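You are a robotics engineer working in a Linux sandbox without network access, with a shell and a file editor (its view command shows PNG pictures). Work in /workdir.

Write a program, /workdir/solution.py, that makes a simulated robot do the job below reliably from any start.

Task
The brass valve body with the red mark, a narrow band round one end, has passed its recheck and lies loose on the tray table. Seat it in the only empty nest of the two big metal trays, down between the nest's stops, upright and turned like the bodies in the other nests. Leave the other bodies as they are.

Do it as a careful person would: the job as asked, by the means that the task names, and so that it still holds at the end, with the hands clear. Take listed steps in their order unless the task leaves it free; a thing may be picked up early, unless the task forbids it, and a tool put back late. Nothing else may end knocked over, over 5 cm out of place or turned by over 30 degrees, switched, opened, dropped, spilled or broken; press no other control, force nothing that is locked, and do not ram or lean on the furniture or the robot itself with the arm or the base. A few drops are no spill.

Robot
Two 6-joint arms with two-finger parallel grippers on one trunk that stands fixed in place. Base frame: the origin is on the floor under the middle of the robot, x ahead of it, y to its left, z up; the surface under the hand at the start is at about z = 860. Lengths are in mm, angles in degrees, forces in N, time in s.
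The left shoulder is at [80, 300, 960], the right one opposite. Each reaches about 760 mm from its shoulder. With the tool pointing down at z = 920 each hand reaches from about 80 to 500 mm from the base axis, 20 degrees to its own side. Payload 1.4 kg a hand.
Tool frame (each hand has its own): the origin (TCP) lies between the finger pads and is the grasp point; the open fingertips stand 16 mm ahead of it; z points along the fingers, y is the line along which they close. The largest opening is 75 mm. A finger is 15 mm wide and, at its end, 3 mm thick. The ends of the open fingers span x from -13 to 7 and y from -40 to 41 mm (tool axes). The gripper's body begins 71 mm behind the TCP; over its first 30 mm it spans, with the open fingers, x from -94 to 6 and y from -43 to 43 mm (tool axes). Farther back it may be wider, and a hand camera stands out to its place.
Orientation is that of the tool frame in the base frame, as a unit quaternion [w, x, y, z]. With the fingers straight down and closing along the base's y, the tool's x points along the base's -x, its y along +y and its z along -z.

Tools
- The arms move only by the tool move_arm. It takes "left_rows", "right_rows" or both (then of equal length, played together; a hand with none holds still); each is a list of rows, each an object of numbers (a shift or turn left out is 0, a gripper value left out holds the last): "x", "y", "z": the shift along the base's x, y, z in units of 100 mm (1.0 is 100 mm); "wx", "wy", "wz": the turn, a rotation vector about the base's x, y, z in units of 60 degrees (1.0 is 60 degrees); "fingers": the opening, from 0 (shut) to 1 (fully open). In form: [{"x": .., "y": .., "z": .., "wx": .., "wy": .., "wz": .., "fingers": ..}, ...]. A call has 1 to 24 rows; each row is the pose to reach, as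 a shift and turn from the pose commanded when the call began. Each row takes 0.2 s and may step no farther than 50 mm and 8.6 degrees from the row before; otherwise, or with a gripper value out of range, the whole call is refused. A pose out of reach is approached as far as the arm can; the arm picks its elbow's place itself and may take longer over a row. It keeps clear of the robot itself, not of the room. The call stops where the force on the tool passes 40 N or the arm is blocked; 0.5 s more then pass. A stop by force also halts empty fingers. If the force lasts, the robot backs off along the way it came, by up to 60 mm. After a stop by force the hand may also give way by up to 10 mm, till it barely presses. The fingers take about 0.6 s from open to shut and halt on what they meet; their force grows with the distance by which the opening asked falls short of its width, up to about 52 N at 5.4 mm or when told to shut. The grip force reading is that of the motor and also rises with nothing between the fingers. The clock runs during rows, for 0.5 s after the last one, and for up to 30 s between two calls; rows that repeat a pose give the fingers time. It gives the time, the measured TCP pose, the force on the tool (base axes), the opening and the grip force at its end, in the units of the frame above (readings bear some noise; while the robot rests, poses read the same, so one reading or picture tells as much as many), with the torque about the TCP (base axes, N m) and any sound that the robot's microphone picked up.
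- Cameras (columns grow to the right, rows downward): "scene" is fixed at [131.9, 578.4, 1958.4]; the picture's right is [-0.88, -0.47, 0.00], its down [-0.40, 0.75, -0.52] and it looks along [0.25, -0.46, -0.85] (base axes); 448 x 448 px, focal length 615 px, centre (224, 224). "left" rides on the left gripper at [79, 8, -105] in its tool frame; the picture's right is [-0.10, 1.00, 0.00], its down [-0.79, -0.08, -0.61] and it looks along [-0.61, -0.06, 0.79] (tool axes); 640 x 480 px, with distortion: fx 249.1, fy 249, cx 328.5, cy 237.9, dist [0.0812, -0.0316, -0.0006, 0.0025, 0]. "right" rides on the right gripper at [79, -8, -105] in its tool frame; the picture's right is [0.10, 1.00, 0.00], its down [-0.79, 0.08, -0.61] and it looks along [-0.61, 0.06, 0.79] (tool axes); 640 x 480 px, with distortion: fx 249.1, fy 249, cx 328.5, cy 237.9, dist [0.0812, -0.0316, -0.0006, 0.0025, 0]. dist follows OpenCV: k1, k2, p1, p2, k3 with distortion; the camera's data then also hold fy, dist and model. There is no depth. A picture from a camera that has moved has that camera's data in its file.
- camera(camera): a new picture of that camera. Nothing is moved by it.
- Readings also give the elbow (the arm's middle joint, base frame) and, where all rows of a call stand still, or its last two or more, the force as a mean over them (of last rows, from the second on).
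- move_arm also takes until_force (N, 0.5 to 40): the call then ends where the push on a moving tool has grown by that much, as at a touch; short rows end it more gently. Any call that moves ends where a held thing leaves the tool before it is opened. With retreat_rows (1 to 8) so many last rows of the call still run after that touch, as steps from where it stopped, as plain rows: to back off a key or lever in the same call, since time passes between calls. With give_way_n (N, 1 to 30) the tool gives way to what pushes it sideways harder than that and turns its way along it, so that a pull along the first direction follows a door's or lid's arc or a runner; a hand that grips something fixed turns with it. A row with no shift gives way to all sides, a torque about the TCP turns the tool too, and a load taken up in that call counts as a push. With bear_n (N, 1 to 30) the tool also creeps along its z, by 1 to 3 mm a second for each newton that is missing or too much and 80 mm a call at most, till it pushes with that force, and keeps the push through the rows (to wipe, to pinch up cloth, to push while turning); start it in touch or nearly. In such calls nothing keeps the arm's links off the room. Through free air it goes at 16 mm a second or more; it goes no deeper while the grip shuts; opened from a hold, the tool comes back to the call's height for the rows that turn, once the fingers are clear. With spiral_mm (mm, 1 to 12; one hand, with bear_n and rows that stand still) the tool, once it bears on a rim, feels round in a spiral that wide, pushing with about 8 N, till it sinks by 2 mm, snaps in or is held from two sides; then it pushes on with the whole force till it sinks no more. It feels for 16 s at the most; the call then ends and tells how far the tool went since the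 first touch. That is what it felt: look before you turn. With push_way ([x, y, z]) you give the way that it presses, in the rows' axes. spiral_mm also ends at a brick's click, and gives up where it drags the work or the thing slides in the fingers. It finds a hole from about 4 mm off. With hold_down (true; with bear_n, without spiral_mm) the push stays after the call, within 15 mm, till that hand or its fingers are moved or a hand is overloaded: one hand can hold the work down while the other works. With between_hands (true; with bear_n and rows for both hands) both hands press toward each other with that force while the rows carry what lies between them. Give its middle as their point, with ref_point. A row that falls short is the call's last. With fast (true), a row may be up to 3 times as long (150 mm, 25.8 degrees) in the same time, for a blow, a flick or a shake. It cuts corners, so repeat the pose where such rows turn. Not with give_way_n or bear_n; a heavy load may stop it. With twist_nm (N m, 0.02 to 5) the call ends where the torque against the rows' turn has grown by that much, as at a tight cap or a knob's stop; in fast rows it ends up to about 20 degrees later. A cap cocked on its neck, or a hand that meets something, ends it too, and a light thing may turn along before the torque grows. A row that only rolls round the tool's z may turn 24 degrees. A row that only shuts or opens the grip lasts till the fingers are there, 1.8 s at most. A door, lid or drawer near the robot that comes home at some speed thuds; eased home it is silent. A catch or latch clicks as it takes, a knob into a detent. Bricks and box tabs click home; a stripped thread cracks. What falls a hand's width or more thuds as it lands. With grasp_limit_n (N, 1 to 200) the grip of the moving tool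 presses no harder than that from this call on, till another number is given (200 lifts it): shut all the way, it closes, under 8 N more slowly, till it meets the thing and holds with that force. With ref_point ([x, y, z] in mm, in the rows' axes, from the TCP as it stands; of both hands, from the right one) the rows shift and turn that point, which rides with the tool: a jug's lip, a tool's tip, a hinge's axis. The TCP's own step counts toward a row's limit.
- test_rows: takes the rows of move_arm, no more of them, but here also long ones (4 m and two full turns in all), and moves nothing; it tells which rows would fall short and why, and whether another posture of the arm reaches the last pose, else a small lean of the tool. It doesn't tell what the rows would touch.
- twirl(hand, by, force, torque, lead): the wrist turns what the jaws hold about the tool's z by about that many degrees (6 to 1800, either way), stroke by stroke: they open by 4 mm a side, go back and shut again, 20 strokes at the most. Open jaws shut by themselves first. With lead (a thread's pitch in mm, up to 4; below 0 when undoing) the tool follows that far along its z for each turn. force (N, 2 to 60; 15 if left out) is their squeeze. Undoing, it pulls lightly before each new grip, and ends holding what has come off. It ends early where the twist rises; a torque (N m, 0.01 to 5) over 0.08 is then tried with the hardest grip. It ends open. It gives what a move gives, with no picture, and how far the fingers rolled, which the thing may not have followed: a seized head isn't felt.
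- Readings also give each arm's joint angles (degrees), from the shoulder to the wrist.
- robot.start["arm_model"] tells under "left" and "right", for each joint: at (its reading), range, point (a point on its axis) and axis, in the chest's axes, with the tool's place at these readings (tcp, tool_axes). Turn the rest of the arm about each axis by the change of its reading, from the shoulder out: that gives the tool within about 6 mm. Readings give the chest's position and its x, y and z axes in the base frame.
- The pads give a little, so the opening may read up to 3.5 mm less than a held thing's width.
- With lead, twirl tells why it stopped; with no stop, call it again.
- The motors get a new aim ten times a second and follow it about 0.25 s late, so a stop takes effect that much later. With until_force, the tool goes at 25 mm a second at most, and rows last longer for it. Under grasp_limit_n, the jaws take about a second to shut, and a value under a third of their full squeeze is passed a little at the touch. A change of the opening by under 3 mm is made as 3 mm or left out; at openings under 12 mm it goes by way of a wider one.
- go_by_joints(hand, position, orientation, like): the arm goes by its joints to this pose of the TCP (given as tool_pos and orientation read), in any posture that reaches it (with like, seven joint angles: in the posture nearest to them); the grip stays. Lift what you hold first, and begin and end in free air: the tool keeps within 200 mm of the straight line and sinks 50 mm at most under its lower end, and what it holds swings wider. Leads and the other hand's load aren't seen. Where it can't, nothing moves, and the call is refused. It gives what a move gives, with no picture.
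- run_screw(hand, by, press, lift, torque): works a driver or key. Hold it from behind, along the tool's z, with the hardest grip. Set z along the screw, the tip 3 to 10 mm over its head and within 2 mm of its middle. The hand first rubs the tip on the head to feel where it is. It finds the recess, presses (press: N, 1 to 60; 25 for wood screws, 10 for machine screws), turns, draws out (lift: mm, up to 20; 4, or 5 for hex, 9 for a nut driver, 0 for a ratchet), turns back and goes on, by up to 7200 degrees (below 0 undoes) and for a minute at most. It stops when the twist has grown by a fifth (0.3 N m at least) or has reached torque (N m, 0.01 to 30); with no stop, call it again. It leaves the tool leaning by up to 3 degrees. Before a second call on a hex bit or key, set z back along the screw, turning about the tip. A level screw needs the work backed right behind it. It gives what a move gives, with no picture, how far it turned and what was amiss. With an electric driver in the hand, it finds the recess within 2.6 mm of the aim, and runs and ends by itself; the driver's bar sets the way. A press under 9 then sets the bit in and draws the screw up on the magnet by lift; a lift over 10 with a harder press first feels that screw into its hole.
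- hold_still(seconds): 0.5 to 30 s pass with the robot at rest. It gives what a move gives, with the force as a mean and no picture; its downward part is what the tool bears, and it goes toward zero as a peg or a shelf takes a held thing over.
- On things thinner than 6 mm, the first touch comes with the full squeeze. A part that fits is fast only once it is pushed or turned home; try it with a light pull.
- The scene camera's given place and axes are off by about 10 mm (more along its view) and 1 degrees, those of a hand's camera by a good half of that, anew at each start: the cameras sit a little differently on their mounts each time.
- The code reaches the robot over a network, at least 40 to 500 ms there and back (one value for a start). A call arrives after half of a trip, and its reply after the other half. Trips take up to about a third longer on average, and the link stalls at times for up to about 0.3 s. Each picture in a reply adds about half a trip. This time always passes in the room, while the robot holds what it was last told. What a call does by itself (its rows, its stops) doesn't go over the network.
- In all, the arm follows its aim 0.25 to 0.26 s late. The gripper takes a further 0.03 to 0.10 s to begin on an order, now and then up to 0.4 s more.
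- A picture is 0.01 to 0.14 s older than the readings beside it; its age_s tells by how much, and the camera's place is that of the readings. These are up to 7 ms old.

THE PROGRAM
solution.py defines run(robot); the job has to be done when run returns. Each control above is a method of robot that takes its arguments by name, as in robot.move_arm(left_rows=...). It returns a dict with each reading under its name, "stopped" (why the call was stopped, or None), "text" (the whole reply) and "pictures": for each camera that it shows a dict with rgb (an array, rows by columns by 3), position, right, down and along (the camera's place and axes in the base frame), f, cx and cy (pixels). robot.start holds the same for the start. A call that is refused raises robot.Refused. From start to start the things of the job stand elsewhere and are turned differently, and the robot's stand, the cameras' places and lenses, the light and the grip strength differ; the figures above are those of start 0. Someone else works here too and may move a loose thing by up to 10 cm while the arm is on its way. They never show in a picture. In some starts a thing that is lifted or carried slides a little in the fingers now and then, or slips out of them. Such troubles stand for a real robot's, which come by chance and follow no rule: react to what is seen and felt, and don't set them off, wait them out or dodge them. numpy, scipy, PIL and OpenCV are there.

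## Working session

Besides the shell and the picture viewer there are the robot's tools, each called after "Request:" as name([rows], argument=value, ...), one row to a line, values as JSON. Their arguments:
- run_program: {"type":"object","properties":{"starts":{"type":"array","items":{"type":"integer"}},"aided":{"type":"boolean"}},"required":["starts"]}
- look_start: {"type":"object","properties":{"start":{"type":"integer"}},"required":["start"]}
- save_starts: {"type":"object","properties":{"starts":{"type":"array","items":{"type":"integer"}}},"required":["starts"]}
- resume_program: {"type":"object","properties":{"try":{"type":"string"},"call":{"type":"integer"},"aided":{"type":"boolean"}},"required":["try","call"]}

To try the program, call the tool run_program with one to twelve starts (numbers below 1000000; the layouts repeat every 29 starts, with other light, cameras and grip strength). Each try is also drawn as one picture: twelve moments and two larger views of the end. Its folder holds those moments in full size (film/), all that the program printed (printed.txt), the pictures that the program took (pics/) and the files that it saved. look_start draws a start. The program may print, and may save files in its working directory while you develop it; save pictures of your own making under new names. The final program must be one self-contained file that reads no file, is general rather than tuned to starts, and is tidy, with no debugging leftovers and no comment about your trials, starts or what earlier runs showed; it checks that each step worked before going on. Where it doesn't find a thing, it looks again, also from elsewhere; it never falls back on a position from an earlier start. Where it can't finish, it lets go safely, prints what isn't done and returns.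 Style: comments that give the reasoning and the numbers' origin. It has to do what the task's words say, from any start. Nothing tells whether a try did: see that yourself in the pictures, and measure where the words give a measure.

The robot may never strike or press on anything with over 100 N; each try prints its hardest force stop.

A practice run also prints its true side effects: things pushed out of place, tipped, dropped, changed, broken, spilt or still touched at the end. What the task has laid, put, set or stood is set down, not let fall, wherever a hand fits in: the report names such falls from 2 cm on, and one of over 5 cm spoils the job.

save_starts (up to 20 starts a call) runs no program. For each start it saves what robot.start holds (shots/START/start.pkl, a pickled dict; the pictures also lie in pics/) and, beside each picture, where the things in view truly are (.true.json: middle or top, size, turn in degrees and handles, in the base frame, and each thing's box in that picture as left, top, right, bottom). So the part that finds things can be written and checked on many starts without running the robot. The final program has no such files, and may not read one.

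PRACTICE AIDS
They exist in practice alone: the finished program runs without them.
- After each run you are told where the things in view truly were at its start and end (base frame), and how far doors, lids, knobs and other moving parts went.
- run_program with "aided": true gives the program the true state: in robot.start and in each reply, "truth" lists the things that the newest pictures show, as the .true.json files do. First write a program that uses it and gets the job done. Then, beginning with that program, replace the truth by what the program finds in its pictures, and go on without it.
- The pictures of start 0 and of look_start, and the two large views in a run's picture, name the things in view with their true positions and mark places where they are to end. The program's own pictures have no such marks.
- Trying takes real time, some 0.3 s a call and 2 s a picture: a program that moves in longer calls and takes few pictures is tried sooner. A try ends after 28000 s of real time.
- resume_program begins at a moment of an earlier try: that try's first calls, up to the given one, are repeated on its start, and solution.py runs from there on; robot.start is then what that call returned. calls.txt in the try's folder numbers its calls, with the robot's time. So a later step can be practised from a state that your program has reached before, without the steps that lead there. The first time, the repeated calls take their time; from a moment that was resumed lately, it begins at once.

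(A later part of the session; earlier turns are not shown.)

```bash
cd /workdir; cat src/c_job.py
```

```text
# ---------------------------------------------------------------- planning

CARRY = 22.0   # the body travels this low over the table, so that it stays upright if it slips
HOVER = 18.0   # and this low over the tray, 10 mm above the stops
GATE = 110.0   # it comes to the tray from this far in front of the first row
PORT = np.array([0, 0, 42.0])
LEANS = np.array([25, 35, 42, 48, 52, 56, 60, 65, 70])
TURNS = np.arange(0, 360, 10)
# A body set down tipped by up to 10 degrees drops level by itself; that gives the hand more reach.
TIPS = np.array([0, 3, -3, 6, -6, 8, 10, -10])
# The hand's lowest parts besides the fingers (tool frame): its camera, a cube of 25 mm, and its body.
UNDERSIDE = np.array([(79, -8, -105), (79, 8, -105), (-8, -35, -85), (-8, 35, -85), (-15, 0, -200)])
UNDERSIDE_RADIUS = 14.0

# One pick and set-down: the grip's turn against the body and its lean; spot is None for the nest.
Step = namedtuple("Step", "arm turn lean spot")


def grip(turn, lean):
    """The tool's pose, in the body's frame, that takes the upright port.

    The fingers' lowest corner (5, 16 in the tool's x, z) stays 6 mm above the tubes.  A hand that
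    leans far holds the port a little ahead of its grasp point, for reach.
    """
    turn, lean = np.broadcast_arrays(turn, lean)
    height = 2 * TUBE_Z + 6 + 5 * np.sin(np.radians(lean)) + 16 * np.cos(np.radians(lean))
    back = np.clip(0.4 * (lean - 45), 0, 6)
    return upright([0, 0, 0], turn) @ leaning(np.stack([-back, 0 * back, height], -1), 0, lean)


def lowest(T):
    """The height of the lowest point of a body at T."""
    return apply(T, [(38, 0, TUBE_Z), (-38, 0, TUBE_Z), (0, -38, TUBE_Z)])[..., 2].min(-1) - TUBE_Z


def tipped(turn, tip):
    """A body's pose when it rests on z = 0, tipped about the jaws of a grip with that turn."""
    T = pose(euler("ZYZ", turn, -tip, -turn), [0, 0, 0])
    T[..., 2, 3] = -lowest(T)
    return T


def levelled(T):
    """That pose with its tilt taken out about the upright port, where the fingers hold."""
    return upright(apply(T, PORT) - PORT, yaw_of(T))


def raised(T, mm):
    return shift(z=mm) @ T


def front_of(nest, sites):
    """The frame of the row of nests nearest to the robot, with y toward the robot."""
    side = np.sign(inv(nest)[1, 3])
    row = max([0] + [side * PITCH[1] * j for _, j in sites])
    return levelled(nest) @ upright([0, side * row, 0], 90 - 90 * side)


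def effort(arm, T, front):
    """The cost of working at tool poses T: joints near their ends, or the hand near table or tray."""
    X = apply(T, UNDERSIDE)
    out = apply(inv(front), X)[..., 1] - UNDERSIDE_RADIUS
    ground = np.select([out < 20, out < TRAY_MARGIN], [TRAY_Z + BODY_TOP, TRAY_Z], TABLE_Z)
    room = (X[..., 2] - UNDERSIDE_RADIUS - ground).min(-1)
    return (np.maximum(arm.strain(T), arm.strain(raised(T, CARRY)))
            + np.where(room > 5, (np.maximum(25 - room, 0) / 20) ** 2, np.inf))


def plan(arms, body, nest, sites):
    """The first step of the cheapest chain of picks and set-downs that ends in the nest.

    A grip fixes the hand's azimuth against the body, so only few grips serve the nest.  The
    others bring the body to a spot on the table, in front of the tray, with another yaw.
    Each step costs 1 and the effort at its two ends; the first of arms is preferred.
    """
    front = front_of(nest, sites)
    columns = apply(inv(front) @ nest, [(*PITCH * site, 0) for site in [(0, 0), *sites]])[:, 0]
    spots = apply(front, [(x, y, TABLE_Z - TRAY_Z) for y in (150, 200, 240)
                          for x in np.linspace(columns.min(), columns.max(), 5)])
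    places, yaw = np.vstack([body[:3, 3], spots]), yaw_of(body)
    grips = grip(TURNS, LEANS[:, None])
    # Axes: arm, lean, the grip's turn, then place and the body's yaw where they apply.
    at_places = upright(places, yaw) @ grips[:, :, None]
    by_azimuth = np.array([effort(arm, at_places, front) for arm in arms]) + LEANS[:, None, None] / 200
    count = np.arange(len(TURNS))
    there = by_azimuth[:, :, (count[:, None] + count) % len(TURNS)].swapaxes(-1, -2)
    at_nest = nest @ tipped(TURNS[:, None], TIPS) @ grips[:, :, None]
    seat = np.array([(effort(arm, at_nest, front) + (TIPS / 10) ** 2).min(-1) for arm in arms])
    rest = seat
    for _ in range(3):
        from_spot = (1 + there + rest[..., None, None]).min((0, 1, 2))[1:]
        via = (there[..., 1:, :] + from_spot).reshape(seat.shape + (-1,))
        rest = np.minimum(seat, via.min(-1))
    total = there[..., 0, 0] + rest + 0.5 * np.arange(len(arms))[:, None, None]
    best = np.unravel_index(total.argmin(), total.shape)
    if np.isinf(total[best]):
        raise Stuck("no grip brings the body from where it lies to the nest")
    spot, turned = divmod(via[best].argmin(), len(TURNS))
    return Step(arms[best[0]], TURNS[best[2]], LEANS[best[1]],
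                None if seat[best] <= rest[best] else upright(spots[spot], yaw + TURNS[turned]))


def viewpoint(arm, point, azimuth=None, away=0):
    """A pose from which the hand camera sees a point about 20 degrees clear of the fingers."""
    if azimuth is None:
        azimuth = np.degrees(np.arctan2(*(point - arm.base[:3, 3])[1::-1]))
    lean, extra, aside = (a.ravel() for a in np.meshgrid(
        [30, 40, 50], [0, 30, 60, 100, 150], [0, 15, -15, 30, -30, 60, -60]))
    back, heading = 20 + 2.5 * (lean - 30) + away + extra, np.radians(azimuth + aside)
    poses = leaning(point + np.c_[-back * np.cos(heading), -back * np.sin(heading), 110 + 0 * back],
                    azimuth + aside, lean)
    cost = arm.strain(poses) + (lean - 30) / 30 + extra / 60 + abs(aside) / 30
    return poses[cost.argmin()] if np.isfinite(cost.min()) else None


# ---------------------------------------------------------------- the job

BODY = Thing(MARKED_BODY, np.eye(4))
WEIGHT = 2.6        # the body's, in N
GRIPPED = (20, 36)  # openings that tell of the port, 28 mm across, between the fingers
# Right fits meet half or more of the edges that should show, wrong ones about a fifth.
FAIR_SUPPORT = 0.3
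SURE_SCORE = 1.1  # support and overlap together: 1.3 and more where the body was truly found


def trace_body(view, T, others, spread):
    """Fit the body near T (in the camera); gives its pose and a score, which is 0 for a misfit."""
    stay = fit_edges(view, T, [BODY], others, (4, 3, 2, 2), np.divide(spread, 2))
    moved = fit_edges(view, fit_mask(view, T, [BODY], others, spread), [BODY], others, (5, 3, 2, 2))
    # Against the brass of the tray the wider search can stray, so it has to do clearly better.
    fit = moved if moved.support > stay.support + 0.07 else stay
    band = band_share(view, fit.pose, others)
    if fit.support < FAIR_SUPPORT or (band is not None and band < 0.05):
        return fit.pose, 0.0
    return fit.pose, fit.support + overlap(view, fit.pose, BODY, others)


def trace_tray(view, T, sites, others, spread):
    """Fit the empty nest and its neighbours near T (in the camera)."""
    things, centres = tray_model(sites), PITCH * [(0, 0), *sites]

    def on_tray(X):
        return norm(X[:, None, :2] - centres, axis=2).min(1) < 50

    return fit_edges(view, fit_mask(view, T, things, others, spread, on_tray), things, others, (5, 3, 2, 2))


def is_seated(body, nest):
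    """Level, on the nest's floor and within its 5 mm of play: so down between the stops."""
    T = inv(nest) @ body
    return (abs(T[:3, 3]) < [5.5, 5.5, 3.5]).all() and tilt_of(T) < 6 and abs(yaw_of(T)) < 8


class Job:
    def __init__(self, robot):
        self.robot = robot
        self.arms = [Arm(robot, side) for side in ("left", "right")]
        self.arm = None        # the arm at work; the other one is parked
        self.nest_seen = {}    # each arm's latest sighting of the nest
        self.sites = []        # the filled nests round it
        self.body = None       # where the body was last seen or left
        self.held = None       # its pose in the tool frame, while it is held

    # ---- moving

    def park(self, arm):
        """Up, then aside: out of the other arm's way and out of the scene camera's view of the table."""
        side = np.sign(arm.base[1, 3])
        self.rise(arm)
        arm.move(leaning([300, 380 * side, TABLE_Z + 130], 18 * side, 15), step=40)

    def rise(self, arm):
        """Draw the empty hand up and back, to pass above the bodies."""
        tool = arm.tool()
        lift = TRAY_Z + BODY_TOP + 40 - tool[2, 3]
        if lift > 10:
            azimuth, _, lean = attitude(tool)
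            arm.move(pose(np.eye(3), euler("Z", azimuth) @ [-lift * lean / 70, 0, lift]) @ tool, step=15)

    def use(self, arm):
        if self.arm not in (None, arm):
            self.park(self.arm)
        self.arm = arm

    def go_look(self, arm, point, azimuth=None, away=0):
        """Take a picture of a point with that arm; None if it cannot get a view."""
        target = viewpoint(arm, point, azimuth, away)
        if target is None:
            return None
        self.use(arm)
        self.rise(arm)
        arm.move(target, step=40)
        return arm.look()

    def arms_for(self, point):
        """The arms, the nearer one first; the one at work stays first unless it is much farther."""
        return sorted(self.arms, key=lambda arm: norm(arm.base[:3, 3] - point) - 150 * (arm is self.arm))

    def scene(self):
        """A new picture from the scene camera, with the arms out of the way."""
        self.use(None)
        return View(self.robot.camera(camera="scene")["pictures"]["scene"])

    # ---- the nest

    def nest(self):
        """The nest as the arm at work has seen it, or else as the other one has."""
        arm = self.arm if self.arm in self.nest_seen else next(iter(self.nest_seen))
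        return arm.seen(self.nest_seen[arm])

    def front(self):
        return front_of(self.nest(), self.sites)

    def tray_in(self, view):
        return placed(inv(view.pose) @ self.nest(), tray_model(self.sites))

    def note_nest(self, T):
        self.nest_seen[self.arm] = self.arm.calibrate(T, TRAY_Z, doubt=0.4)

    def survey(self, arm, guess, sites):
        """Look at a supposed nest from close by; true if its stops are there and nothing is in it."""
        looked = self.go_look(arm, guess[:3, 3], away=70)
        if looked is None:
            return False
        view, hand = looked
        # Scene camera and arm may disagree by half a nest's pitch, so start from several places.
        fits = [trace_tray(view, inv(view.pose) @ guess @ shift(x, y), sites, hand, (15, 15, 10, 2.5, 2.5, 3))
                for x, y in ((0, 0), (35, 0), (-35, 0), (0, 30), (0, -30))]
        best = max(fits, key=lambda fit: fit.support + fit.steel)
        if best.support < FAIR_SUPPORT or best.steel < 0.6 or not floor_is_bare(view, view.pose @ best.pose):
            return False
        self.sites = filled_sites(view, view.pose @ best.pose)
        self.note_nest(fit_edges(view, best.pose, tray_model(self.sites), hand, (2, 2)).pose)
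        return True

    def overviews(self):
        """Pictures to search in: by turns the scene camera's, and a hand's from high over the table."""
        for x, y in ((480, 150), (480, -150), (350, 120), (350, -120), (480, 350), (480, -350)):
            yield self.scene()
            self.use(self.arms_for([x, y, 0])[0])
            self.arm.move(leaning([x, y, TABLE_Z + 230], 0, 35), step=40)
            yield self.arm.look()[0]

    def find_nest(self):
        for view in self.overviews():
            for guess in nest_candidates(view):
                if self.survey(self.arms_for(guess[:3, 3])[0], guess, filled_sites(view, guess)):
                    return
        raise Stuck("no empty nest was found")

    # ---- the loose body

    def free_places(self, middle, reach):
        """Points round middle where a loose body could stand: on the table, or on the tray by the nest."""
        span = np.arange(-reach, reach + 1, 5.0)
        X = np.stack(np.meshgrid(span + middle[0], span + middle[1], TABLE_Z), -1).reshape(-1, 3)
        X = X[apply(inv(self.front()), X)[:, 1] < TABLE_MARGIN]
        on_tray = apply(inv(self.front()), X)[:, 1] < TRAY_MARGIN
        X[on_tray, 2] = TRAY_Z
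        return X[~on_tray | (self.near_nest(X, 80) & self.near_nest(middle, 130) & ~self.is_taken(X))]

    def near_nest(self, X, mm):
        return norm(apply(inv(self.nest()), X)[..., :2], axis=-1) < mm

    def is_taken(self, X):
        """Whether points lie at one of the bodies that must be left alone."""
        return norm(apply(inv(self.nest()), X)[..., None, :2] - PITCH * self.sites, axis=-1).min(-1) < 35

    def leads(self):
        """Points where the body may be, likeliest first."""
        if self.body is not None:
            yield self.body[:3, 3]
        for view in self.overviews():
            places = self.free_places([450, 0, 0], 400)
            for _ in range(2):
                for guess in body_candidates(view, view.pose, places, 1):
                    yield guess[:3, 3]
                    places = places[norm(places - guess[:3, 3], axis=1) > 70]
        yield self.nest()[:3, 3]

    def spot_body(self, arm, point, azimuth=None, away=0, guesses=()):
        """Look at a point; gives the pose, in the camera, of the marked body round there, or None."""
        looked = self.go_look(arm, point, azimuth, away)
        if looked is None:
            return None
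        view, hand = looked
        others = hand + self.tray_in(view)
        best, best_score = None, SURE_SCORE
        for guess in [*guesses, *body_candidates(view, view.pose, self.free_places(point, 150), 4)]:
            T, score = trace_body(view, inv(view.pose) @ guess, others, (10, 10, 10, 3, 3, 10))
            if score > best_score and not self.is_taken((view.pose @ T)[:3, 3]):
                best, best_score = T, score
        return best

    def note_body(self, T):
        """The pose of a body seen at T in the camera; one that lies on the table calibrates the arm."""
        arm = self.arm
        body = arm.camera() @ T
        if tilt_of(body) > 10 or (inv(self.front()) @ body)[1, 3] < TRAY_MARGIN + 30:
            return body
        return levelled(arm.seen(arm.calibrate(T, TABLE_Z, doubt=1.2)))

    def plan(self, body):
        return plan(self.arms_for(body[:3, 3]), levelled(body), levelled(self.nest()), self.sites)

    def find_body(self):
        """Find the body; gives the next step, once the arm for that step has seen it from close by."""
        for point in self.leads():
            for _ in range(4):
                # From well back, the picture also takes in a body that was moved by 100 mm.
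                T = self.spot_body(self.arms_for(point)[0], point, away=90)
                if T is None:
                    break
                body = self.note_body(T)
                point, step = body[:3, 3], self.plan(body)
                if step.spot is None and step.arm not in self.nest_seen:
                    if not self.survey(step.arm, self.nest(), self.sites):
                        raise Stuck("the other arm cannot see the nest")
                T = self.spot_body(step.arm, point, yaw_of(body) + step.turn, guesses=[body])
                if T is not None and near(self.arm.camera() @ T, body, 45, 30):
                    self.body = self.note_body(T)
                    step = self.plan(self.body)
                    if step.arm is self.arm and (step.spot is not None or self.arm in self.nest_seen):
                        return step
        raise Stuck("it was not found upright on the table")

    # ---- holding

    def check_body(self):
        """Get a closer fix on the body from a new picture; false if it is no longer there."""
        view, hand = self.arm.look()
        T, score = trace_body(view, inv(view.pose) @ self.body, hand + self.tray_in(view), (4, 4, 4, 2, 2, 4))
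        if not score or not near(view.pose @ T, self.body, 15, 12):
            return False
        self.body = self.note_body(T)
        return True

    def pick(self, step):
        """Take the body by its port and lift it; false if it was not where it had been seen."""
        arm, hold = self.arm, grip(step.turn, step.lean)
        for height in (30, 0, 0, 0):
            arm.settle(raised(levelled(self.body) @ hold, height), step=15 if height else 8)
            if not self.check_body():
                return False
            if near(arm.tool(), levelled(self.body) @ hold, 3, 3):
                break
        # Closing draws the port to the middle between the fingers.
        self.held = inv(arm.tool()) @ self.body
        self.held[1, 3] -= apply(self.held, PORT)[1]
        arm.set_fingers(0)
        arm.bear(WEIGHT)
        self.carry(raised(arm.tool(), CARRY), step=8)
        self.check_hold()
        return True

    def grips(self):
        return GRIPPED[0] < self.arm.opening < GRIPPED[1]

    def carry(self, target, step=20, mm=3.0):
        self.arm.settle(target, step, mm)
        if not self.grips():
            raise Halted("the body is not between the fingers")

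    def check_hold(self, with_nest=False):
        """Measure how the body sits in the fingers now and, if asked, where the nest is."""
        arm = self.arm
        view, hand = arm.look()
        T, score = trace_body(view, inv(arm.mount) @ self.held, hand + self.tray_in(view), (4, 4, 4, 5, 5, 6))
        if not score:
            raise Halted("the body is not seen in the fingers")
        self.held = arm.mount @ T
        if with_nest:
            fit = trace_tray(view, inv(view.pose) @ self.nest(), self.sites, hand + placed(T, [BODY]),
                             (6, 6, 4, 1.5, 1.5, 2))
            if fit.support < FAIR_SUPPORT:
                raise Halted("the nest is not seen")
            self.note_nest(fit.pose)

    def resting_pose(self, place):
        """The tool's pose that rests the held body on a place, tipped no more than the arm needs."""
        turn = attitude(inv(self.held))[0]
        poses = place @ tipped(turn, TIPS) @ inv(self.held)
        cost = effort(self.arm, poses, self.front()) + (TIPS / 10) ** 2
        return poses[cost.argmin()] if np.isfinite(cost.min()) else None

    def touch_down(self, target):
        """Lower the body, and hand its weight over to what it stands on.

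        Going too deep would bend the soft wrist and slide the body, so the last steps are short.
        """
        for height in (10, 6, 3):
            if self.arm.tool()[2, 3] > target[2, 3] + height + 2:
                self.arm.move(raised(target, height), step=6)
        for _ in range(2):
            if self.arm.tool()[2, 3] > target[2, 3] + 1:
                self.arm.move(raised(target, -1), step=6, free=False)
        self.arm.bear(-0.5)

    def release(self):
        """Open the fingers and draw them clear."""
        arm = self.arm
        body = arm.tool() @ self.held
        self.body = upright([*body[:2, 3], self.level_at(body)], yaw_of(body))
        arm.bear(0.0)
        arm.set_fingers(1)
        self.held = None
        self.rise(arm)

    def level_at(self, T):
        return TRAY_Z if (inv(self.front()) @ T)[1, 3] < TRAY_MARGIN else TABLE_Z

    def outside(self, tool):
        """That tool pose, drawn straight out from the tray till the held body is at the gate."""
        front = self.front()
        short = GATE - (inv(front) @ tool @ self.held)[1, 3]
        return pose(np.eye(3), front[:3, 1] * max(short, 0)) @ tool

    def set_down(self, spot=None):
        """Put the held body on the table: at spot, or else as it is held, clear of the tray."""
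        self.carry(self.outside(self.arm.tool()))
        target = None if spot is None else self.resting_pose(spot)
        if target is None:
            target = raised(self.arm.tool(), TABLE_Z - lowest(self.arm.tool() @ self.held))
        self.carry(raised(target, CARRY))
        self.touch_down(target)
        self.release()

    def seat(self):
        """Lower the held body into the nest and let go; where that fails, set it on the table."""
        arm, target = self.arm, self.resting_pose(self.nest())
        if target is None:
            return self.set_down()
        self.carry(self.outside(raised(target, HOVER)))
        self.check_hold(with_nest=True)
        for _ in range(8):
            target = self.resting_pose(self.nest())
            if target is None:
                break
            miss = offset(raised(target, HOVER) @ self.held, arm.tool() @ self.held)
            if norm(miss[:2]) < 2.2 and abs(miss[2]) < 8 and norm(miss[3:]) < 3:
                self.touch_down(target)
                self.check_hold(with_nest=True)
                T = inv(self.nest()) @ arm.tool() @ self.held
                if lowest(T) < 3.5 and norm(T[:2, 3]) < 4 and abs(yaw_of(T)) < 6:
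                    return self.release()
                arm.bear(WEIGHT)
                arm.move(raised(arm.tool(), 10), step=8)
            self.carry(raised(target, HOVER), step=15, mm=2)
            self.check_hold(with_nest=True)
        return self.set_down()

    def empty_hand(self):
        """After a halt: set down what is still held, or open fingers that have lost it."""
        if self.held is not None and self.grips():
            self.set_down()
        elif self.held is not None:
            self.release()

    def sits_in_nest(self):
        """Whether the body was left at the nest, and a new picture shows it seated."""
        if self.body is None or not self.near_nest(self.body[:3, 3], 30):
            return False
        view, hand = self.go_look(self.arm, self.nest()[:3, 3])
        nest, body = inv(view.pose) @ self.nest(), inv(view.pose) @ self.body
        tray = trace_tray(view, nest, self.sites, hand + placed(body, [BODY]), (6, 6, 4, 1.5, 1.5, 2))
        T, score = trace_body(view, tray.pose, hand + placed(tray.pose, tray_model(self.sites)), (4, 4, 4, 3, 3, 5))
        return tray.support > FAIR_SUPPORT and score > 0 and is_seated(T, tray.pose)

    def do(self):
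        for arm in self.arms:
            self.park(arm)
        self.find_nest()
        for _ in range(15):
            try:
                self.empty_hand()
                if self.sits_in_nest():
                    return
                step = self.find_body()
                if self.pick(step):
                    self.seat() if step.spot is None else self.set_down(step.spot)
            except Halted as halt:
                print("Starting over:", halt)
        raise Stuck("it would not go into the nest")

    def finish(self):
        """Leave the hands empty and clear."""
        self.empty_hand()
        self.use(None)


def run(robot):
    job = Job(robot)
    try:
        job.do()
        print("The marked body is seated in the nest.")
    except (Stuck, Halted, robot.Refused) as trouble:
        print("Not done: the marked body is not seated;", trouble)
    try:
        job.finish()
    except (Halted, robot.Refused) as trouble:
        print("Not done: the hands are not clear;", trouble)
```

```bash
cd /workdir; sed -n 305,352p src/a_vision.py; cat dev/wrap.py dev/var1.py dev/evalset.py dev/mkset.py dev/lib.py dev/ov.py dev/showset.py; ls runs
```

```text
    def slopes(self, image, uv, normals, radius):
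        """The image's slope across edge points, at half-pixel steps out to radius."""
        across = np.arange(-radius - 1, radius + 1.01, 0.5)[:, None, None] * normals[:, None, None]
        sideways = np.array([-1, 0, 1])[:, None] * (normals[:, ::-1] * [-1, 1])[:, None, None]
        profile = self.sample(image, uv[:, None, None] + across + sideways).mean(2)
        return profile[:, 2:] - profile[:, :-2]


def strongest(slopes, radius):
    """Offset and weight of the best peak in each row of slopes; 1 is a clear edge."""
    at = np.arange(-radius, radius + 0.01, 0.5)
    left, mid, right = slopes[:, :-2], slopes[:, 1:-1], slopes[:, 2:]
    peaks = np.where((mid > left) & (mid >= right), np.sqrt(np.maximum(mid, 0)), 0)
    pick = np.arange(len(mid)), (peaks * np.exp(-0.5 * (at / radius) ** 2)).argmax(1)
    a, b, c = left[pick], mid[pick], right[pick]
    found = at[pick[1]] + 0.25 * np.clip((a - c) / (a - 2 * b + c - 1e-9), -1, 1)
    return found, np.where((peaks[pick] > 0) & (b > 0.25), np.minimum(b, 1), 0)


def visible_edges(view, T, things, others):
    """Edge points of things (posed in the frame T) that show, with the kinds on their two sides."""
    scene = placed(T, things) + others
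    X, tangents = [], []
    for thing in things:
        in_camera = T @ thing.pose
        # The rows far behind the first thing are mostly hidden, and only cost time.
        if norm(in_camera[:3, 3]) < norm(T[:3, 3]) + 130:
            eye = inv(in_camera)[:3, 3]
            for points, along in (part.edges(eye) for part in thing.parts):
                X.append(apply(in_camera, points))
                tangents.append(along @ in_camera[:3, :3].T)
    X = np.vstack(X)
    uv, normals = view.image_normals(X, np.vstack(tangents))
    keep = view.shows(uv, 5) & (X[:, 2] > 20)
    X, uv, normals = X[keep], uv[keep], normals[keep]
    depth, kinds = cast(scene, view.rays(np.vstack([uv - 0.05 * normals, uv + 0.05 * normals])))
    depth, kinds = depth.reshape(2, -1), kinds.reshape(2, -1)
    # An end face mirrors its surroundings, so only its edge to the bore can be relied on.
    vague = (kinds == END_FACE).any(0) & ~(kinds == BORE).any(0)
    keep = ((kinds[0] != kinds[1]) & (abs(depth.min(0) - X[:, 2]) < 1.2)
            & ~vague & ~(kinds == HAND).any(0))
    return apply(inv(T), X[keep]), uv[keep], normals[keep], kinds[:, keep]


def match_edges(view, uv, normals, kinds, radius):
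    """Search across each edge point in the cue that tells its two sides apart."""
    def rise(flags):
        return np.sign(np.diff(flags.astype(int), axis=0)).T


# ======== development wrapper (not part of the final program)
import pickle as _pk, time as _tm, traceback as _tb
np.set_printoptions(precision=1, suppress=True, linewidth=200)
_LOG, _OUT = [], []
def _p(*a):
    _OUT.append(' '.join(str(x) for x in a))
def _tb_(t):
    b = [a for a in t or [] if a['name'].startswith('red')]
    return (b[0]['centre'], b[0]['yaw'], b[0]['tilt']) if b else None
class _Rob:
    def __init__(s, r):
        s.r, s.start, s.Refused, s.n = r, r.start, r.Refused, 0
    def camera(s, camera):
        x = s.r.camera(camera=camera); s.n += 1
        _LOG.append(('pic', camera, x['pictures'][camera], x.get('truth')))
        _p('#pic', len(_LOG) - 1, 'call', s.n, camera, _tb_(x.get('truth')))
        return x
    def move_arm(s, **k):
        x = s.r.move_arm(**k); s.n += 1
        if x['stopped']: _p('STOPPED', x['stopped'])
        for kk in x:
            if 'reach' in kk or 'sound' in kk or 'heard' in kk: _p('TEXT', kk, x[kk])
        s.last = {k: v for k, v in x.items() if k not in ('truth', 'pictures')}
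        return x
def _wrap(obj, name, after):
    f = getattr(obj, name) if obj else globals()[name]
    def g(*a, **k):
        r = f(*a, **k); after(r, *a, **k); return r
    setattr(obj, name, g) if obj else globals().__setitem__(name, g)
def _mv(r, arm, target, step=25, free=True):
    e = arm.tool()[:3, 3] - target[:3, 3]
    _LOG.append(('move', arm.side, target, arm.q, arm.command, arm.drift, arm.bias, free, arm.opening, arm.robot.last))
    _p('  move', arm.side[0], target[:3, 3], attitude(target)[[0, 2]], 'err', e, round(norm(offset(target, arm.tool())[3:]), 1), 'q', arm.q.round(0), 'drift', arm.drift, 'w', arm.opening, 'F', arm.robot.last[arm.side + '_ft_force'], '' if free else 'press')
_wrap(Arm, 'move', _mv)
_wrap(Arm, 'set_fingers', lambda r, arm, s: _p('  fingers', s, arm.opening, arm.robot.last[arm.side + '_grasp_force'], arm.tool()[:3, 3]))
_wrap(Arm, 'calibrate', lambda r, arm, T, level, doubt: _p('  calib', arm.bias, 'mount', offset(arm.given_mount, arm.mount), 'seen', arm.seen(r)[:3, 3], round(yaw_of(arm.seen(r)), 1), 'tilt', round(tilt_of(arm.seen(r)), 1)))
def _npic(): return max(i for i, e in enumerate(_LOG) if e[0] == 'pic')
def _tbody(r, view, T, others, spread):
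    _LOG.append(('body', _npic(), view.pose, T, r[0], [(('hand', o.parts[0].planes) if np.isinf(o.radius) else len(o.parts), o.pose) for o in others], spread))
    f = fit_edges(view, r[0], [BODY], others, (2,))
    _p('  body', len(_LOG) - 1, 'score', round(r[1], 2), 'sup', round(f.support, 2), 'band', (lambda b: b if b is None else round(b, 2))(band_share(view, r[0], others)), 'moved', offset(T, r[0]), 'at', (view.pose @ r[0])[:3, 3], round(yaw_of(view.pose @ r[0]), 1))
_wrap(None, 'trace_body', _tbody)
def _ttray(r, view, T, sites, others, spread):
    _LOG.append(('tray', _npic(), view.pose, T, r.pose, [(('hand', o.parts[0].planes) if np.isinf(o.radius) else len(o.parts), o.pose) for o in others], spread, sites))
    _p('  tray', len(_LOG) - 1, 'sup', round(r.support, 2), 'steel', round(r.steel, 2), 'moved', offset(T, r.pose), 'sites', len(sites))
_wrap(None, 'trace_tray', _ttray)
_wrap(None, 'plan', lambda r, arms, body, *a: _p('PLAN body', body[:3, 3], round(yaw_of(body)), r.arm.side, 'turn', r.turn, 'lean', r.lean, 'nest' if r.spot is None else (r.spot[:3, 3], round(yaw_of(r.spot)))))
_wrap(Job, 'check_hold', lambda r, job, with_nest=False: _p('  HOLD', inv(job.held)[:3, 3], attitude(inv(job.held)), 'in nest', offset(job.nest(), job.arm.tool() @ job.held) if with_nest else ''))
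_wrap(None, 'is_seated', lambda r, b, n: _p('SEATED', r, offset(n, b)))
_run = run
def run(robot):
    t = _tm.time()
    try:
        _run(_Rob(robot))
    except Exception:
        _p(_tb.format_exc()); print(_tb.format_exc()[-600:])
    open('trace.txt', 'w').write('\n'.join(_OUT) + '\n')
    _pk.dump(_LOG, open('log.pkl', 'wb'))
    print('picks', sum(l.startswith('  fingers 0') for l in _OUT), 'pics', sum(l.startswith('#pic') for l in _OUT), [l for l in _OUT if l.startswith('SEATED')])
_wrap(Arm, 'bear', lambda r, arm, load: _p('  bear', load, arm.tool()[:3, 3], attitude(arm.tool())))
def stop_shifts(view, T, things, others, count):
    X, _, normals, kinds = visible_edges(view, T, things, others)
    steel = ((kinds >= STEEL) | (kinds == NOTHING)).all(0) & (norm(X[:, :2], axis=1) < 110)
    if steel.sum() < 20:
        return []
    X, normals = apply(T, X[steel]), normals[steel]
    bare = 1 - cv2.dilate(view.brass, np.ones((3, 3)))
    down, right = np.gradient(cv2.GaussianBlur(np.log(view.light), (0, 0), 1.0)) * bare
    span = np.arange(-10, 10.1, 0.5)
    tries = np.stack(np.meshgrid(span, span, span[::4], indexing="ij"), -1)
    uv = view.project(X + tries[..., None, :])
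    u, v = np.moveaxis(np.clip(uv + 0.5, 0, view.size - 1).astype(int), -1, 0)
    score = np.minimum(abs(right[v, u] * normals[:, 0] + down[v, u] * normals[:, 1]), 0.04).mean(-1)
    peaks = score == maximum_filter(score, (7, 7, 5))
    return [pose(np.eye(3), d) @ T for d in tries[peaks][np.argsort(-score[peaks])[:count]]]

def trace_tray(view, T, sites, others, spread):
    things = tray_model(sites)
    fits = [fit_edges(view, S, things, others, (3, 2, 2), (4,4,4,1.5,1.5,2)) for S in [T] + stop_shifts(view, T, things, others, 2)]
    return max(fits, key=lambda f: f.support + f.steel)
exec(open('/workdir/dev/ov.py').read().split("if __name__")[0])
from multiprocessing import Pool
os.environ['OMP_NUM_THREADS']='1'
D=pickle.load(open('/workdir/dev/heldset.pkl','rb'))
if len(sys.argv)>1 and sys.argv[1]!='-': exec(open(sys.argv[1]).read())
def one(k):
    d=D[k]; v=View(d['pic']); v.pose=d['pose']; t=time.time()
    f=trace_tray(v,d['T0'],d['sites'],others_of(d['others']),d['spread'])
    rel=inv(f.pose)@d['B']
    return np.r_[apply(rel,[0,-12.5,25])-d['true'],yaw_of(rel)-d['yaw'],f.support,f.steel,time.time()-t],f.pose
with Pool(2) as p: R=p.map(one,range(len(D)))
pickle.dump(R,open('/workdir/dev/evalres.pkl','wb'))
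E=np.array([r[0] for r in R]); far=np.array([d['true'][1]>50 for d in D])
for k,(d,e) in enumerate(zip(D,E)):
    if norm(e[:3])>float(os.environ.get('TH',3)) or e[4]<.35: print(k,d['run'],d['i'],'true',d['true'].round(),'err',e[:4],e[4:6].round(2).tolist())
for name,m in (('gate',far),('near',~far)):
    print(name,m.sum(),'mean',E[m,:4].mean(0),'rms',np.sqrt((E[m,:4]**2).mean(0)),'max',abs(E[m,:4]).max(0),'sup',np.percentile(E[m,4],[0,10,50]).round(2).tolist(),'steel',np.percentile(E[m,5],[0,10,50]).round(2).tolist(),'t',E[m,6].mean().round(2))
# collect held-over-tray pictures with truth -> dev/heldset.pkl
exec(open('/workdir/dev/ov.py').read().split("if __name__")[0])
out=[]
for d in sorted(glob.glob('/workdir/runs/01*/log.pkl')+glob.glob('/workdir/runs/0[2-9]*/log.pkl')):
    L=pickle.load(open(d,'rb')); run=d.split('/')[-2]; N=None; k=0
    for i,e in enumerate(L):
        if e[0]=='pic' and e[3] and true_nest(e[3]) is not None: N=true_nest(e[3])
        if e[0]=='tray' and L[i-1][0]=='body' and L[i-1][1]==e[1]:
            t=L[e[1]][3]
            b=[a for a in t or [] if a['name'].startswith('red')]
            if not b or N is None: continue
            k+=1
            if k>9: break
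            out.append(dict(run=run,i=i,pic=L[e[1]][2],pose=e[2],T0=e[3],T=e[4],others=e[5],sites=e[7],spread=e[6],B0=L[i-1][3],B=L[i-1][4],true=apply(inv(N),b[0]['centre']),yaw=(b[0]['yaw']-yaw_of(N)+180)%360-180))
pickle.dump(out,open('/workdir/dev/heldset.pkl','wb')); print(len(out))
import sys,pickle,json,time,glob
sys.path[:0]=['/workdir/dev']
exec(open('/workdir/src/a_vision.py').read()+open('/workdir/src/b_arm.py').read())
import os
if os.path.exists('/workdir/src/c_job.py'): exec(open('/workdir/src/c_job.py').read())
from mont import mont
np.set_printoptions(precision=1,suppress=True,linewidth=170)
def true_body(t):
    b=[a for a in t if a['name'].startswith('red')]
    return upright([*b[0]['centre'][:2],b[0]['foot_top_z'][0]],b[0]['yaw'])@shift(y=12.5) if b else None
def true_nest(t):
    n=[a for a in t if a['name'].startswith('empty')]
    return upright(n[0]['top'],n[0]['yaw'])@shift(y=7.8) if n else None
def overlay(rgb,view,T,things,others,scale=2,col=(0,255,0)):
    im=cv2.resize(np.ascontiguousarray(rgb[...,::-1]),None,fx=scale,fy=scale,interpolation=cv2.INTER_CUBIC) if rgb.shape[1]<=640 else rgb
    X,uv,n,k=visible_edges(view,T,things,others)
    for u in ((uv+.5)*scale).astype(int): im[u[1],u[0]]=col
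    return im
# overlays of logged fits: python3 dev/ov.py run idx...   (scale via env S)
exec(open('/workdir/dev/lib.py').read())
def others_of(spec):
    out=[]
    for k,p in spec:
        if isinstance(k,tuple):
            op=2*(abs(k[1][np.argmax(k[1][:,1]),3])+2); out.append(hand_model(op)._replace(pose=p))
        else: out.append(Thing({3:STOPS,len(FULL_NEST):FULL_NEST,len(MARKED_BODY):MARKED_BODY}[k],p))
    return out
def load(run): return pickle.load(open(glob.glob(f'/workdir/runs/{run}*/log.pkl')[0],'rb'))
def entry(L,i):
    e=L[i]; pic=L[e[1]][2]; v=View(pic); v.pose=e[2]
    return pic,v,e[3],e[4],others_of(e[5]),([BODY] if e[0]=='body' else tray_model(e[7])),e[6]
if __name__=='__main__' and len(sys.argv)>2:
    L=load(sys.argv[1]); ims=[]; S=float(os.environ.get('S',1))
    for i in map(int,sys.argv[2:]):
        if L[i][0]=='pic': ims.append(cv2.resize(L[i][2]['rgb'][::-1,::-1,::-1] if L[i][1]!='scene' else L[i][2]['rgb'][...,::-1],None,fx=S,fy=S)); continue
        pic,v,T0,T,oth,things,_=entry(L,i)
        im=overlay(pic['rgb'],v,T,things,oth,S)[::-1,::-1]
        if S>1.4:
            c=(v.size-v.project(apply(T,BODY_MIDDLE)))*S; x,y=np.clip(c-[350,250],0,v.size*S-[700,500]).astype(int); im=im[y:y+500,x:x+700]
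        ims.append(im)
    mont(ims,2 if len(ims)<=4 else 3,'/workdir/dev/a.png')
exec(open('/workdir/dev/ov.py').read().split("if __name__")[0])
D=pickle.load(open('/workdir/dev/heldset.pkl','rb')); R=pickle.load(open('/workdir/dev/evalres.pkl','rb')); ims=[]; S=2.2
for k in map(int,sys.argv[1:]):
    d=D[k]; v=View(d['pic']); v.pose=d['pose']; oth=others_of(d['others'])
    im=cv2.resize(np.ascontiguousarray(d['pic']['rgb'][...,::-1]),None,fx=S,fy=S,interpolation=cv2.INTER_CUBIC)
    for T,th,o,col in ((R[k][1],tray_model(d['sites']),oth,(0,255,0)),(d['B'],[BODY],oth[:1],(255,0,255))):
        for u in ((visible_edges(v,T,th,o)[1]+.5)*S).astype(int): im[u[1]:u[1]+2,u[0]:u[0]+2]=col
    im=im[::-1,::-1]; ims.append(im[int(215*S):int(470*S),int(200*S):int(640*S)] if 1 else im)
mont(ims,2,'/workdir/dev/a.png')
002_start1
004_start0
005_start0
006_start2
006_start4
008_start5
009_start5
010_start18
010_start5
011_start0
011_start1
011_start22
011_start7
012_start0
013_start11
013_start12
013_start14
013_start22
013_start28
013_start8
014_start10
014_start13
014_start2
014_start22
014_start3
014_start4
014_start6
014_start9
```

```bash
cd /workdir; python3 dev/mkset.py; OMP_NUM_THREADS=1 python3 dev/evalset.py; OMP_NUM_THREADS=1 python3 dev/evalset.py dev/var1.py
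```

```text
90
18 011_start7 38 true [-2. 99. 42.] err [-1.1  2.8  0.5 -0.4] [0.59, 1.0]
22 013_start11 75 true [ 1. 99. 39.] err [-0.4 -2.6 -3.8  0.7] [0.62, 0.0]
23 013_start11 80 true [  3. -10.  48.] err [ 1.  -4.3 -2.7  0.5] [0.63, 0.69]
24 013_start11 86 true [ 1. -9. 44.] err [ 0.5 -3.4 -2.2 -0.2] [0.63, 0.69]
25 013_start11 93 true [-3. -9. 28.] err [ 0.5 -3.6 -2.7 -0.8] [0.61, 0.95]
34 013_start28 77 true [ 2. 99. 43.] err [-3.2 -0.5  1.  -1.2] [0.39, 0.8]
38 013_start8 63 true [-1. 98. 42.] err [0.4 3.9 0.9 0.9] [0.64, 0.94]
44 014_start10 101 true [ -2. -15.  28.] err [ 1.   4.1  0.5 -1.1] [0.26, 0.69]
45 014_start10 138 true [-5. 99. 45.] err [ 2.  -0.5  2.4  0.5] [0.46, 0.66]
46 014_start10 144 true [  0. -12.  43.] err [ 1.7  1.2  0.5 -1.9] [0.34, 0.66]
53 014_start2 76 true [ -8. 104.  42.] err [ 2.7 -1.6 -0.7  2.9] [0.47, 0.74]
54 014_start2 80 true [ -4. -13.  44.] err [3.1 0.8 0.2 2.8] [0.27, 0.38]
56 014_start2 113 true [  0. -14.  44.] err [ 2.4 -2.5 -0.2 -1.2] [0.43, 0.67]
59 014_start22 108 true [-1. 99. 42.] err [-2.5 -1.9  0.4 -0.2] [0.49, 0.69]
60 014_start22 112 true [-1. -8. 42.] err [ 0.3 -0.2  0.9  0.6] [0.29, 0.6]
62 014_start22 211 true [ 1. 94. 43.] err [-2.6 -1.4  1.2  0.6] [0.5, 0.76]
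63 014_start22 218 true [-4. -7. 42.] err [ 3.5 -2.4 -0.6  8.9] [0.18, 0.36]
72 014_start4 97 true [ -1. -13.  45.] err [-0.2  2.3  0.8 -1.1] [0.29, 0.66]
74 014_start4 137 true [ 2. -8. 43.] err [ 2.6 -1.7 -0.4  1.4] [0.51, 0.8]
75 014_start4 141 true [ -4. -10.  44.] err [ 2.8 -1.8  0.2  0.4] [0.48, 0.83]
78 014_start6 50 true [  4. -14.  42.] err [-0.4  6.5  2.3 -0.4] [0.28, 0.39]
80 014_start6 89 true [  5. -10.  45.] err [ 1.9  4.5  1.5 -1.9] [0.3, 0.47]
81 014_start6 122 true [ 2. 97. 42.] err [0.8 1.9 2.7 0.1] [0.41, 0.68]
82 014_start6 127 true [  6. -15.  41.] err [-0.7  8.7  3.8 -0.6] [0.31, 0.45]
83 014_start6 133 true [  2. -20.  42.] err [-1.2  8.7  2.3 -1.7] [0.27, 0.35]
85 014_start6 174 true [  7. -12.  45.] err [ 2.9  3.6  0.2 -1.7] [0.29, 0.45]
86 014_start9 70 true [-4. 97. 44.] err [0.9 1.6 2.8 0.1] [0.59, 0.77]
gate 26 mean [-0.   0.7  0.9  0.3] rms [1.6 1.7 1.6 0.9] max [3.2 3.9 3.8 2.9] sup [0.39, 0.45, 0.49] steel [0.0, 0.59, 0.73] t 1.08
near 64 mean [ 0.7  0.4  0.2 -0.3] rms [1.3 2.3 1.  1.5] max [3.5 8.7 3.8 8.9] sup [0.18, 0.29, 0.5] steel [0.35, 0.45, 0.68] t 1.33
0 010_start18 44 true [ -2. 102.  41.] err [ 0.4  4.6  3.7 -0.7] [0.36, 0.71]
15 011_start1 33 true [  2. 103.  47.] err [-0.6  6.1  3.4 -1.4] [0.43, 0.73]
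22 013_start11 75 true [ 1. 99. 39.] err [-0.4 -2.7 -3.7  0.7] [0.64, 0.0]
23 013_start11 80 true [  3. -10.  48.] err [ 1.1 -4.2 -2.6  0.4] [0.63, 0.55]
24 013_start11 86 true [ 1. -9. 44.] err [ 0.9 -2.4 -1.9 -0.8] [0.49, 0.62]
25 013_start11 93 true [-3. -9. 28.] err [ 0.6 -3.6 -2.7 -0.8] [0.61, 0.95]
26 013_start12 68 true [  2. 100.  42.] err [-1.3  1.6  3.3  0.8] [0.47, 0.75]
34 013_start28 77 true [ 2. 99. 43.] err [-3.4 -0.4  1.2 -1.1] [0.39, 0.76]
42 014_start10 89 true [ -3. 101.  44.] err [ 2.5 -1.3  3.1 -0. ] [0.45, 0.6]
43 014_start10 93 true [ -1. -12.  44.] err [ 3.4 -1.6  0.3  0.2] [0.47, 0.58]
45 014_start10 138 true [-5. 99. 45.] err [ 3.5 -1.7  1.1  0.1] [0.45, 0.66]
48 014_start10 155 true [ -6. -12.  27.] err [ 3.2 -1.5 -0.4 -0.7] [0.4, 0.88]
49 014_start13 40 true [-2. 99. 41.] err [-0.5  4.2  2.   0.1] [0.48, 0.63]
53 014_start2 76 true [ -8. 104.  42.] err [3.7 0.7 3.8 2.2] [0.29, 0.6]
54 014_start2 80 true [ -4. -13.  44.] err [ 5.1 -4.7 -0.1  2.2] [0.38, 0.57]
56 014_start2 113 true [  0. -14.  44.] err [ 2.3 -2.4 -0.1 -1. ] [0.41, 0.61]
58 014_start2 125 true [ -4. -10.  27.] err [ 1.4 -0.3  1.2 -1.5] [0.24, 0.62]
59 014_start22 108 true [-1. 99. 42.] err [-2.6 -2.1  0.8 -0.2] [0.48, 0.77]
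60 014_start22 112 true [-1. -8. 42.] err [-0.2 -0.9  0.2  0.2] [0.34, 0.82]
61 014_start22 169 true [  1. 103.  42.] err [0.2 1.6 3.2 0.2] [0.39, 0.76]
62 014_start22 211 true [ 1. 94. 43.] err [-2.3 -0.8  1.9  0.6] [0.49, 0.79]
63 014_start22 218 true [-4. -7. 42.] err [-1.7 -6.7 -4.3  8. ] [0.32, 0.76]
64 014_start3 47 true [ -3. 104.  45.] err [ 1.4  2.3  1.4 -0.1] [0.55, 0.86]
71 014_start4 93 true [  2. -10.  45.] err [ 2.5 -1.   0.4 -0.2] [0.27, 0.55]
73 014_start4 131 true [-8. 97. 46.] err [-0.2  6.5  5.6  1.5] [0.28, 0.69]
74 014_start4 137 true [ 2. -8. 43.] err [ 2.6 -2.5 -0.1  1.4] [0.48, 0.53]
75 014_start4 141 true [ -4. -10.  44.] err [ 2.9 -1.9  0.2  0.3] [0.47, 0.84]
76 014_start4 148 true [ -4. -11.  26.] err [0.4 1.5 1.6 0.1] [0.25, 0.61]
79 014_start6 84 true [-6. 97. 41.] err [ 3.  -1.   3.2  0.6] [0.47, 0.69]
80 014_start6 89 true [  5. -10.  45.] err [ 2.1 -2.2  0.5  0.5] [0.4, 0.62]
81 014_start6 122 true [ 2. 97. 42.] err [0.7 2.4 2.9 0.1] [0.42, 0.7]
84 014_start6 169 true [-9. 91. 40.] err [-0.2 15.2  2.6 -0.4] [0.18, 0.81]
86 014_start9 70 true [-4. 97. 44.] err [0.9 1.6 3.  0.1] [0.58, 0.7]
gate 26 mean [0.2 1.9 2.  0.2] rms [1.7 4.  2.6 0.8] max [ 3.7 15.2  5.6  2.2] sup [0.18, 0.32, 0.47] steel [0.0, 0.6, 0.74] t 2.14
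near 64 mean [ 0.7 -0.5  0.2 -0.1] rms [1.4 1.6 1.  1.3] max [5.1 6.7 4.3 8. ] sup [0.24, 0.37, 0.48] steel [0.52, 0.57, 0.68] t 2.42
```

View /workdir/start0/pics/000_scene.png

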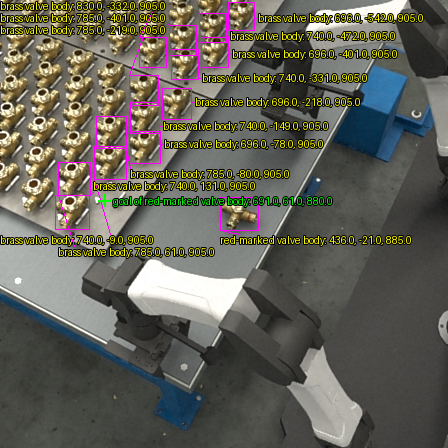

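```bash
cd /workdir; python3 dev/showset.py 54 82 23 63
```

```text
(no output)
```

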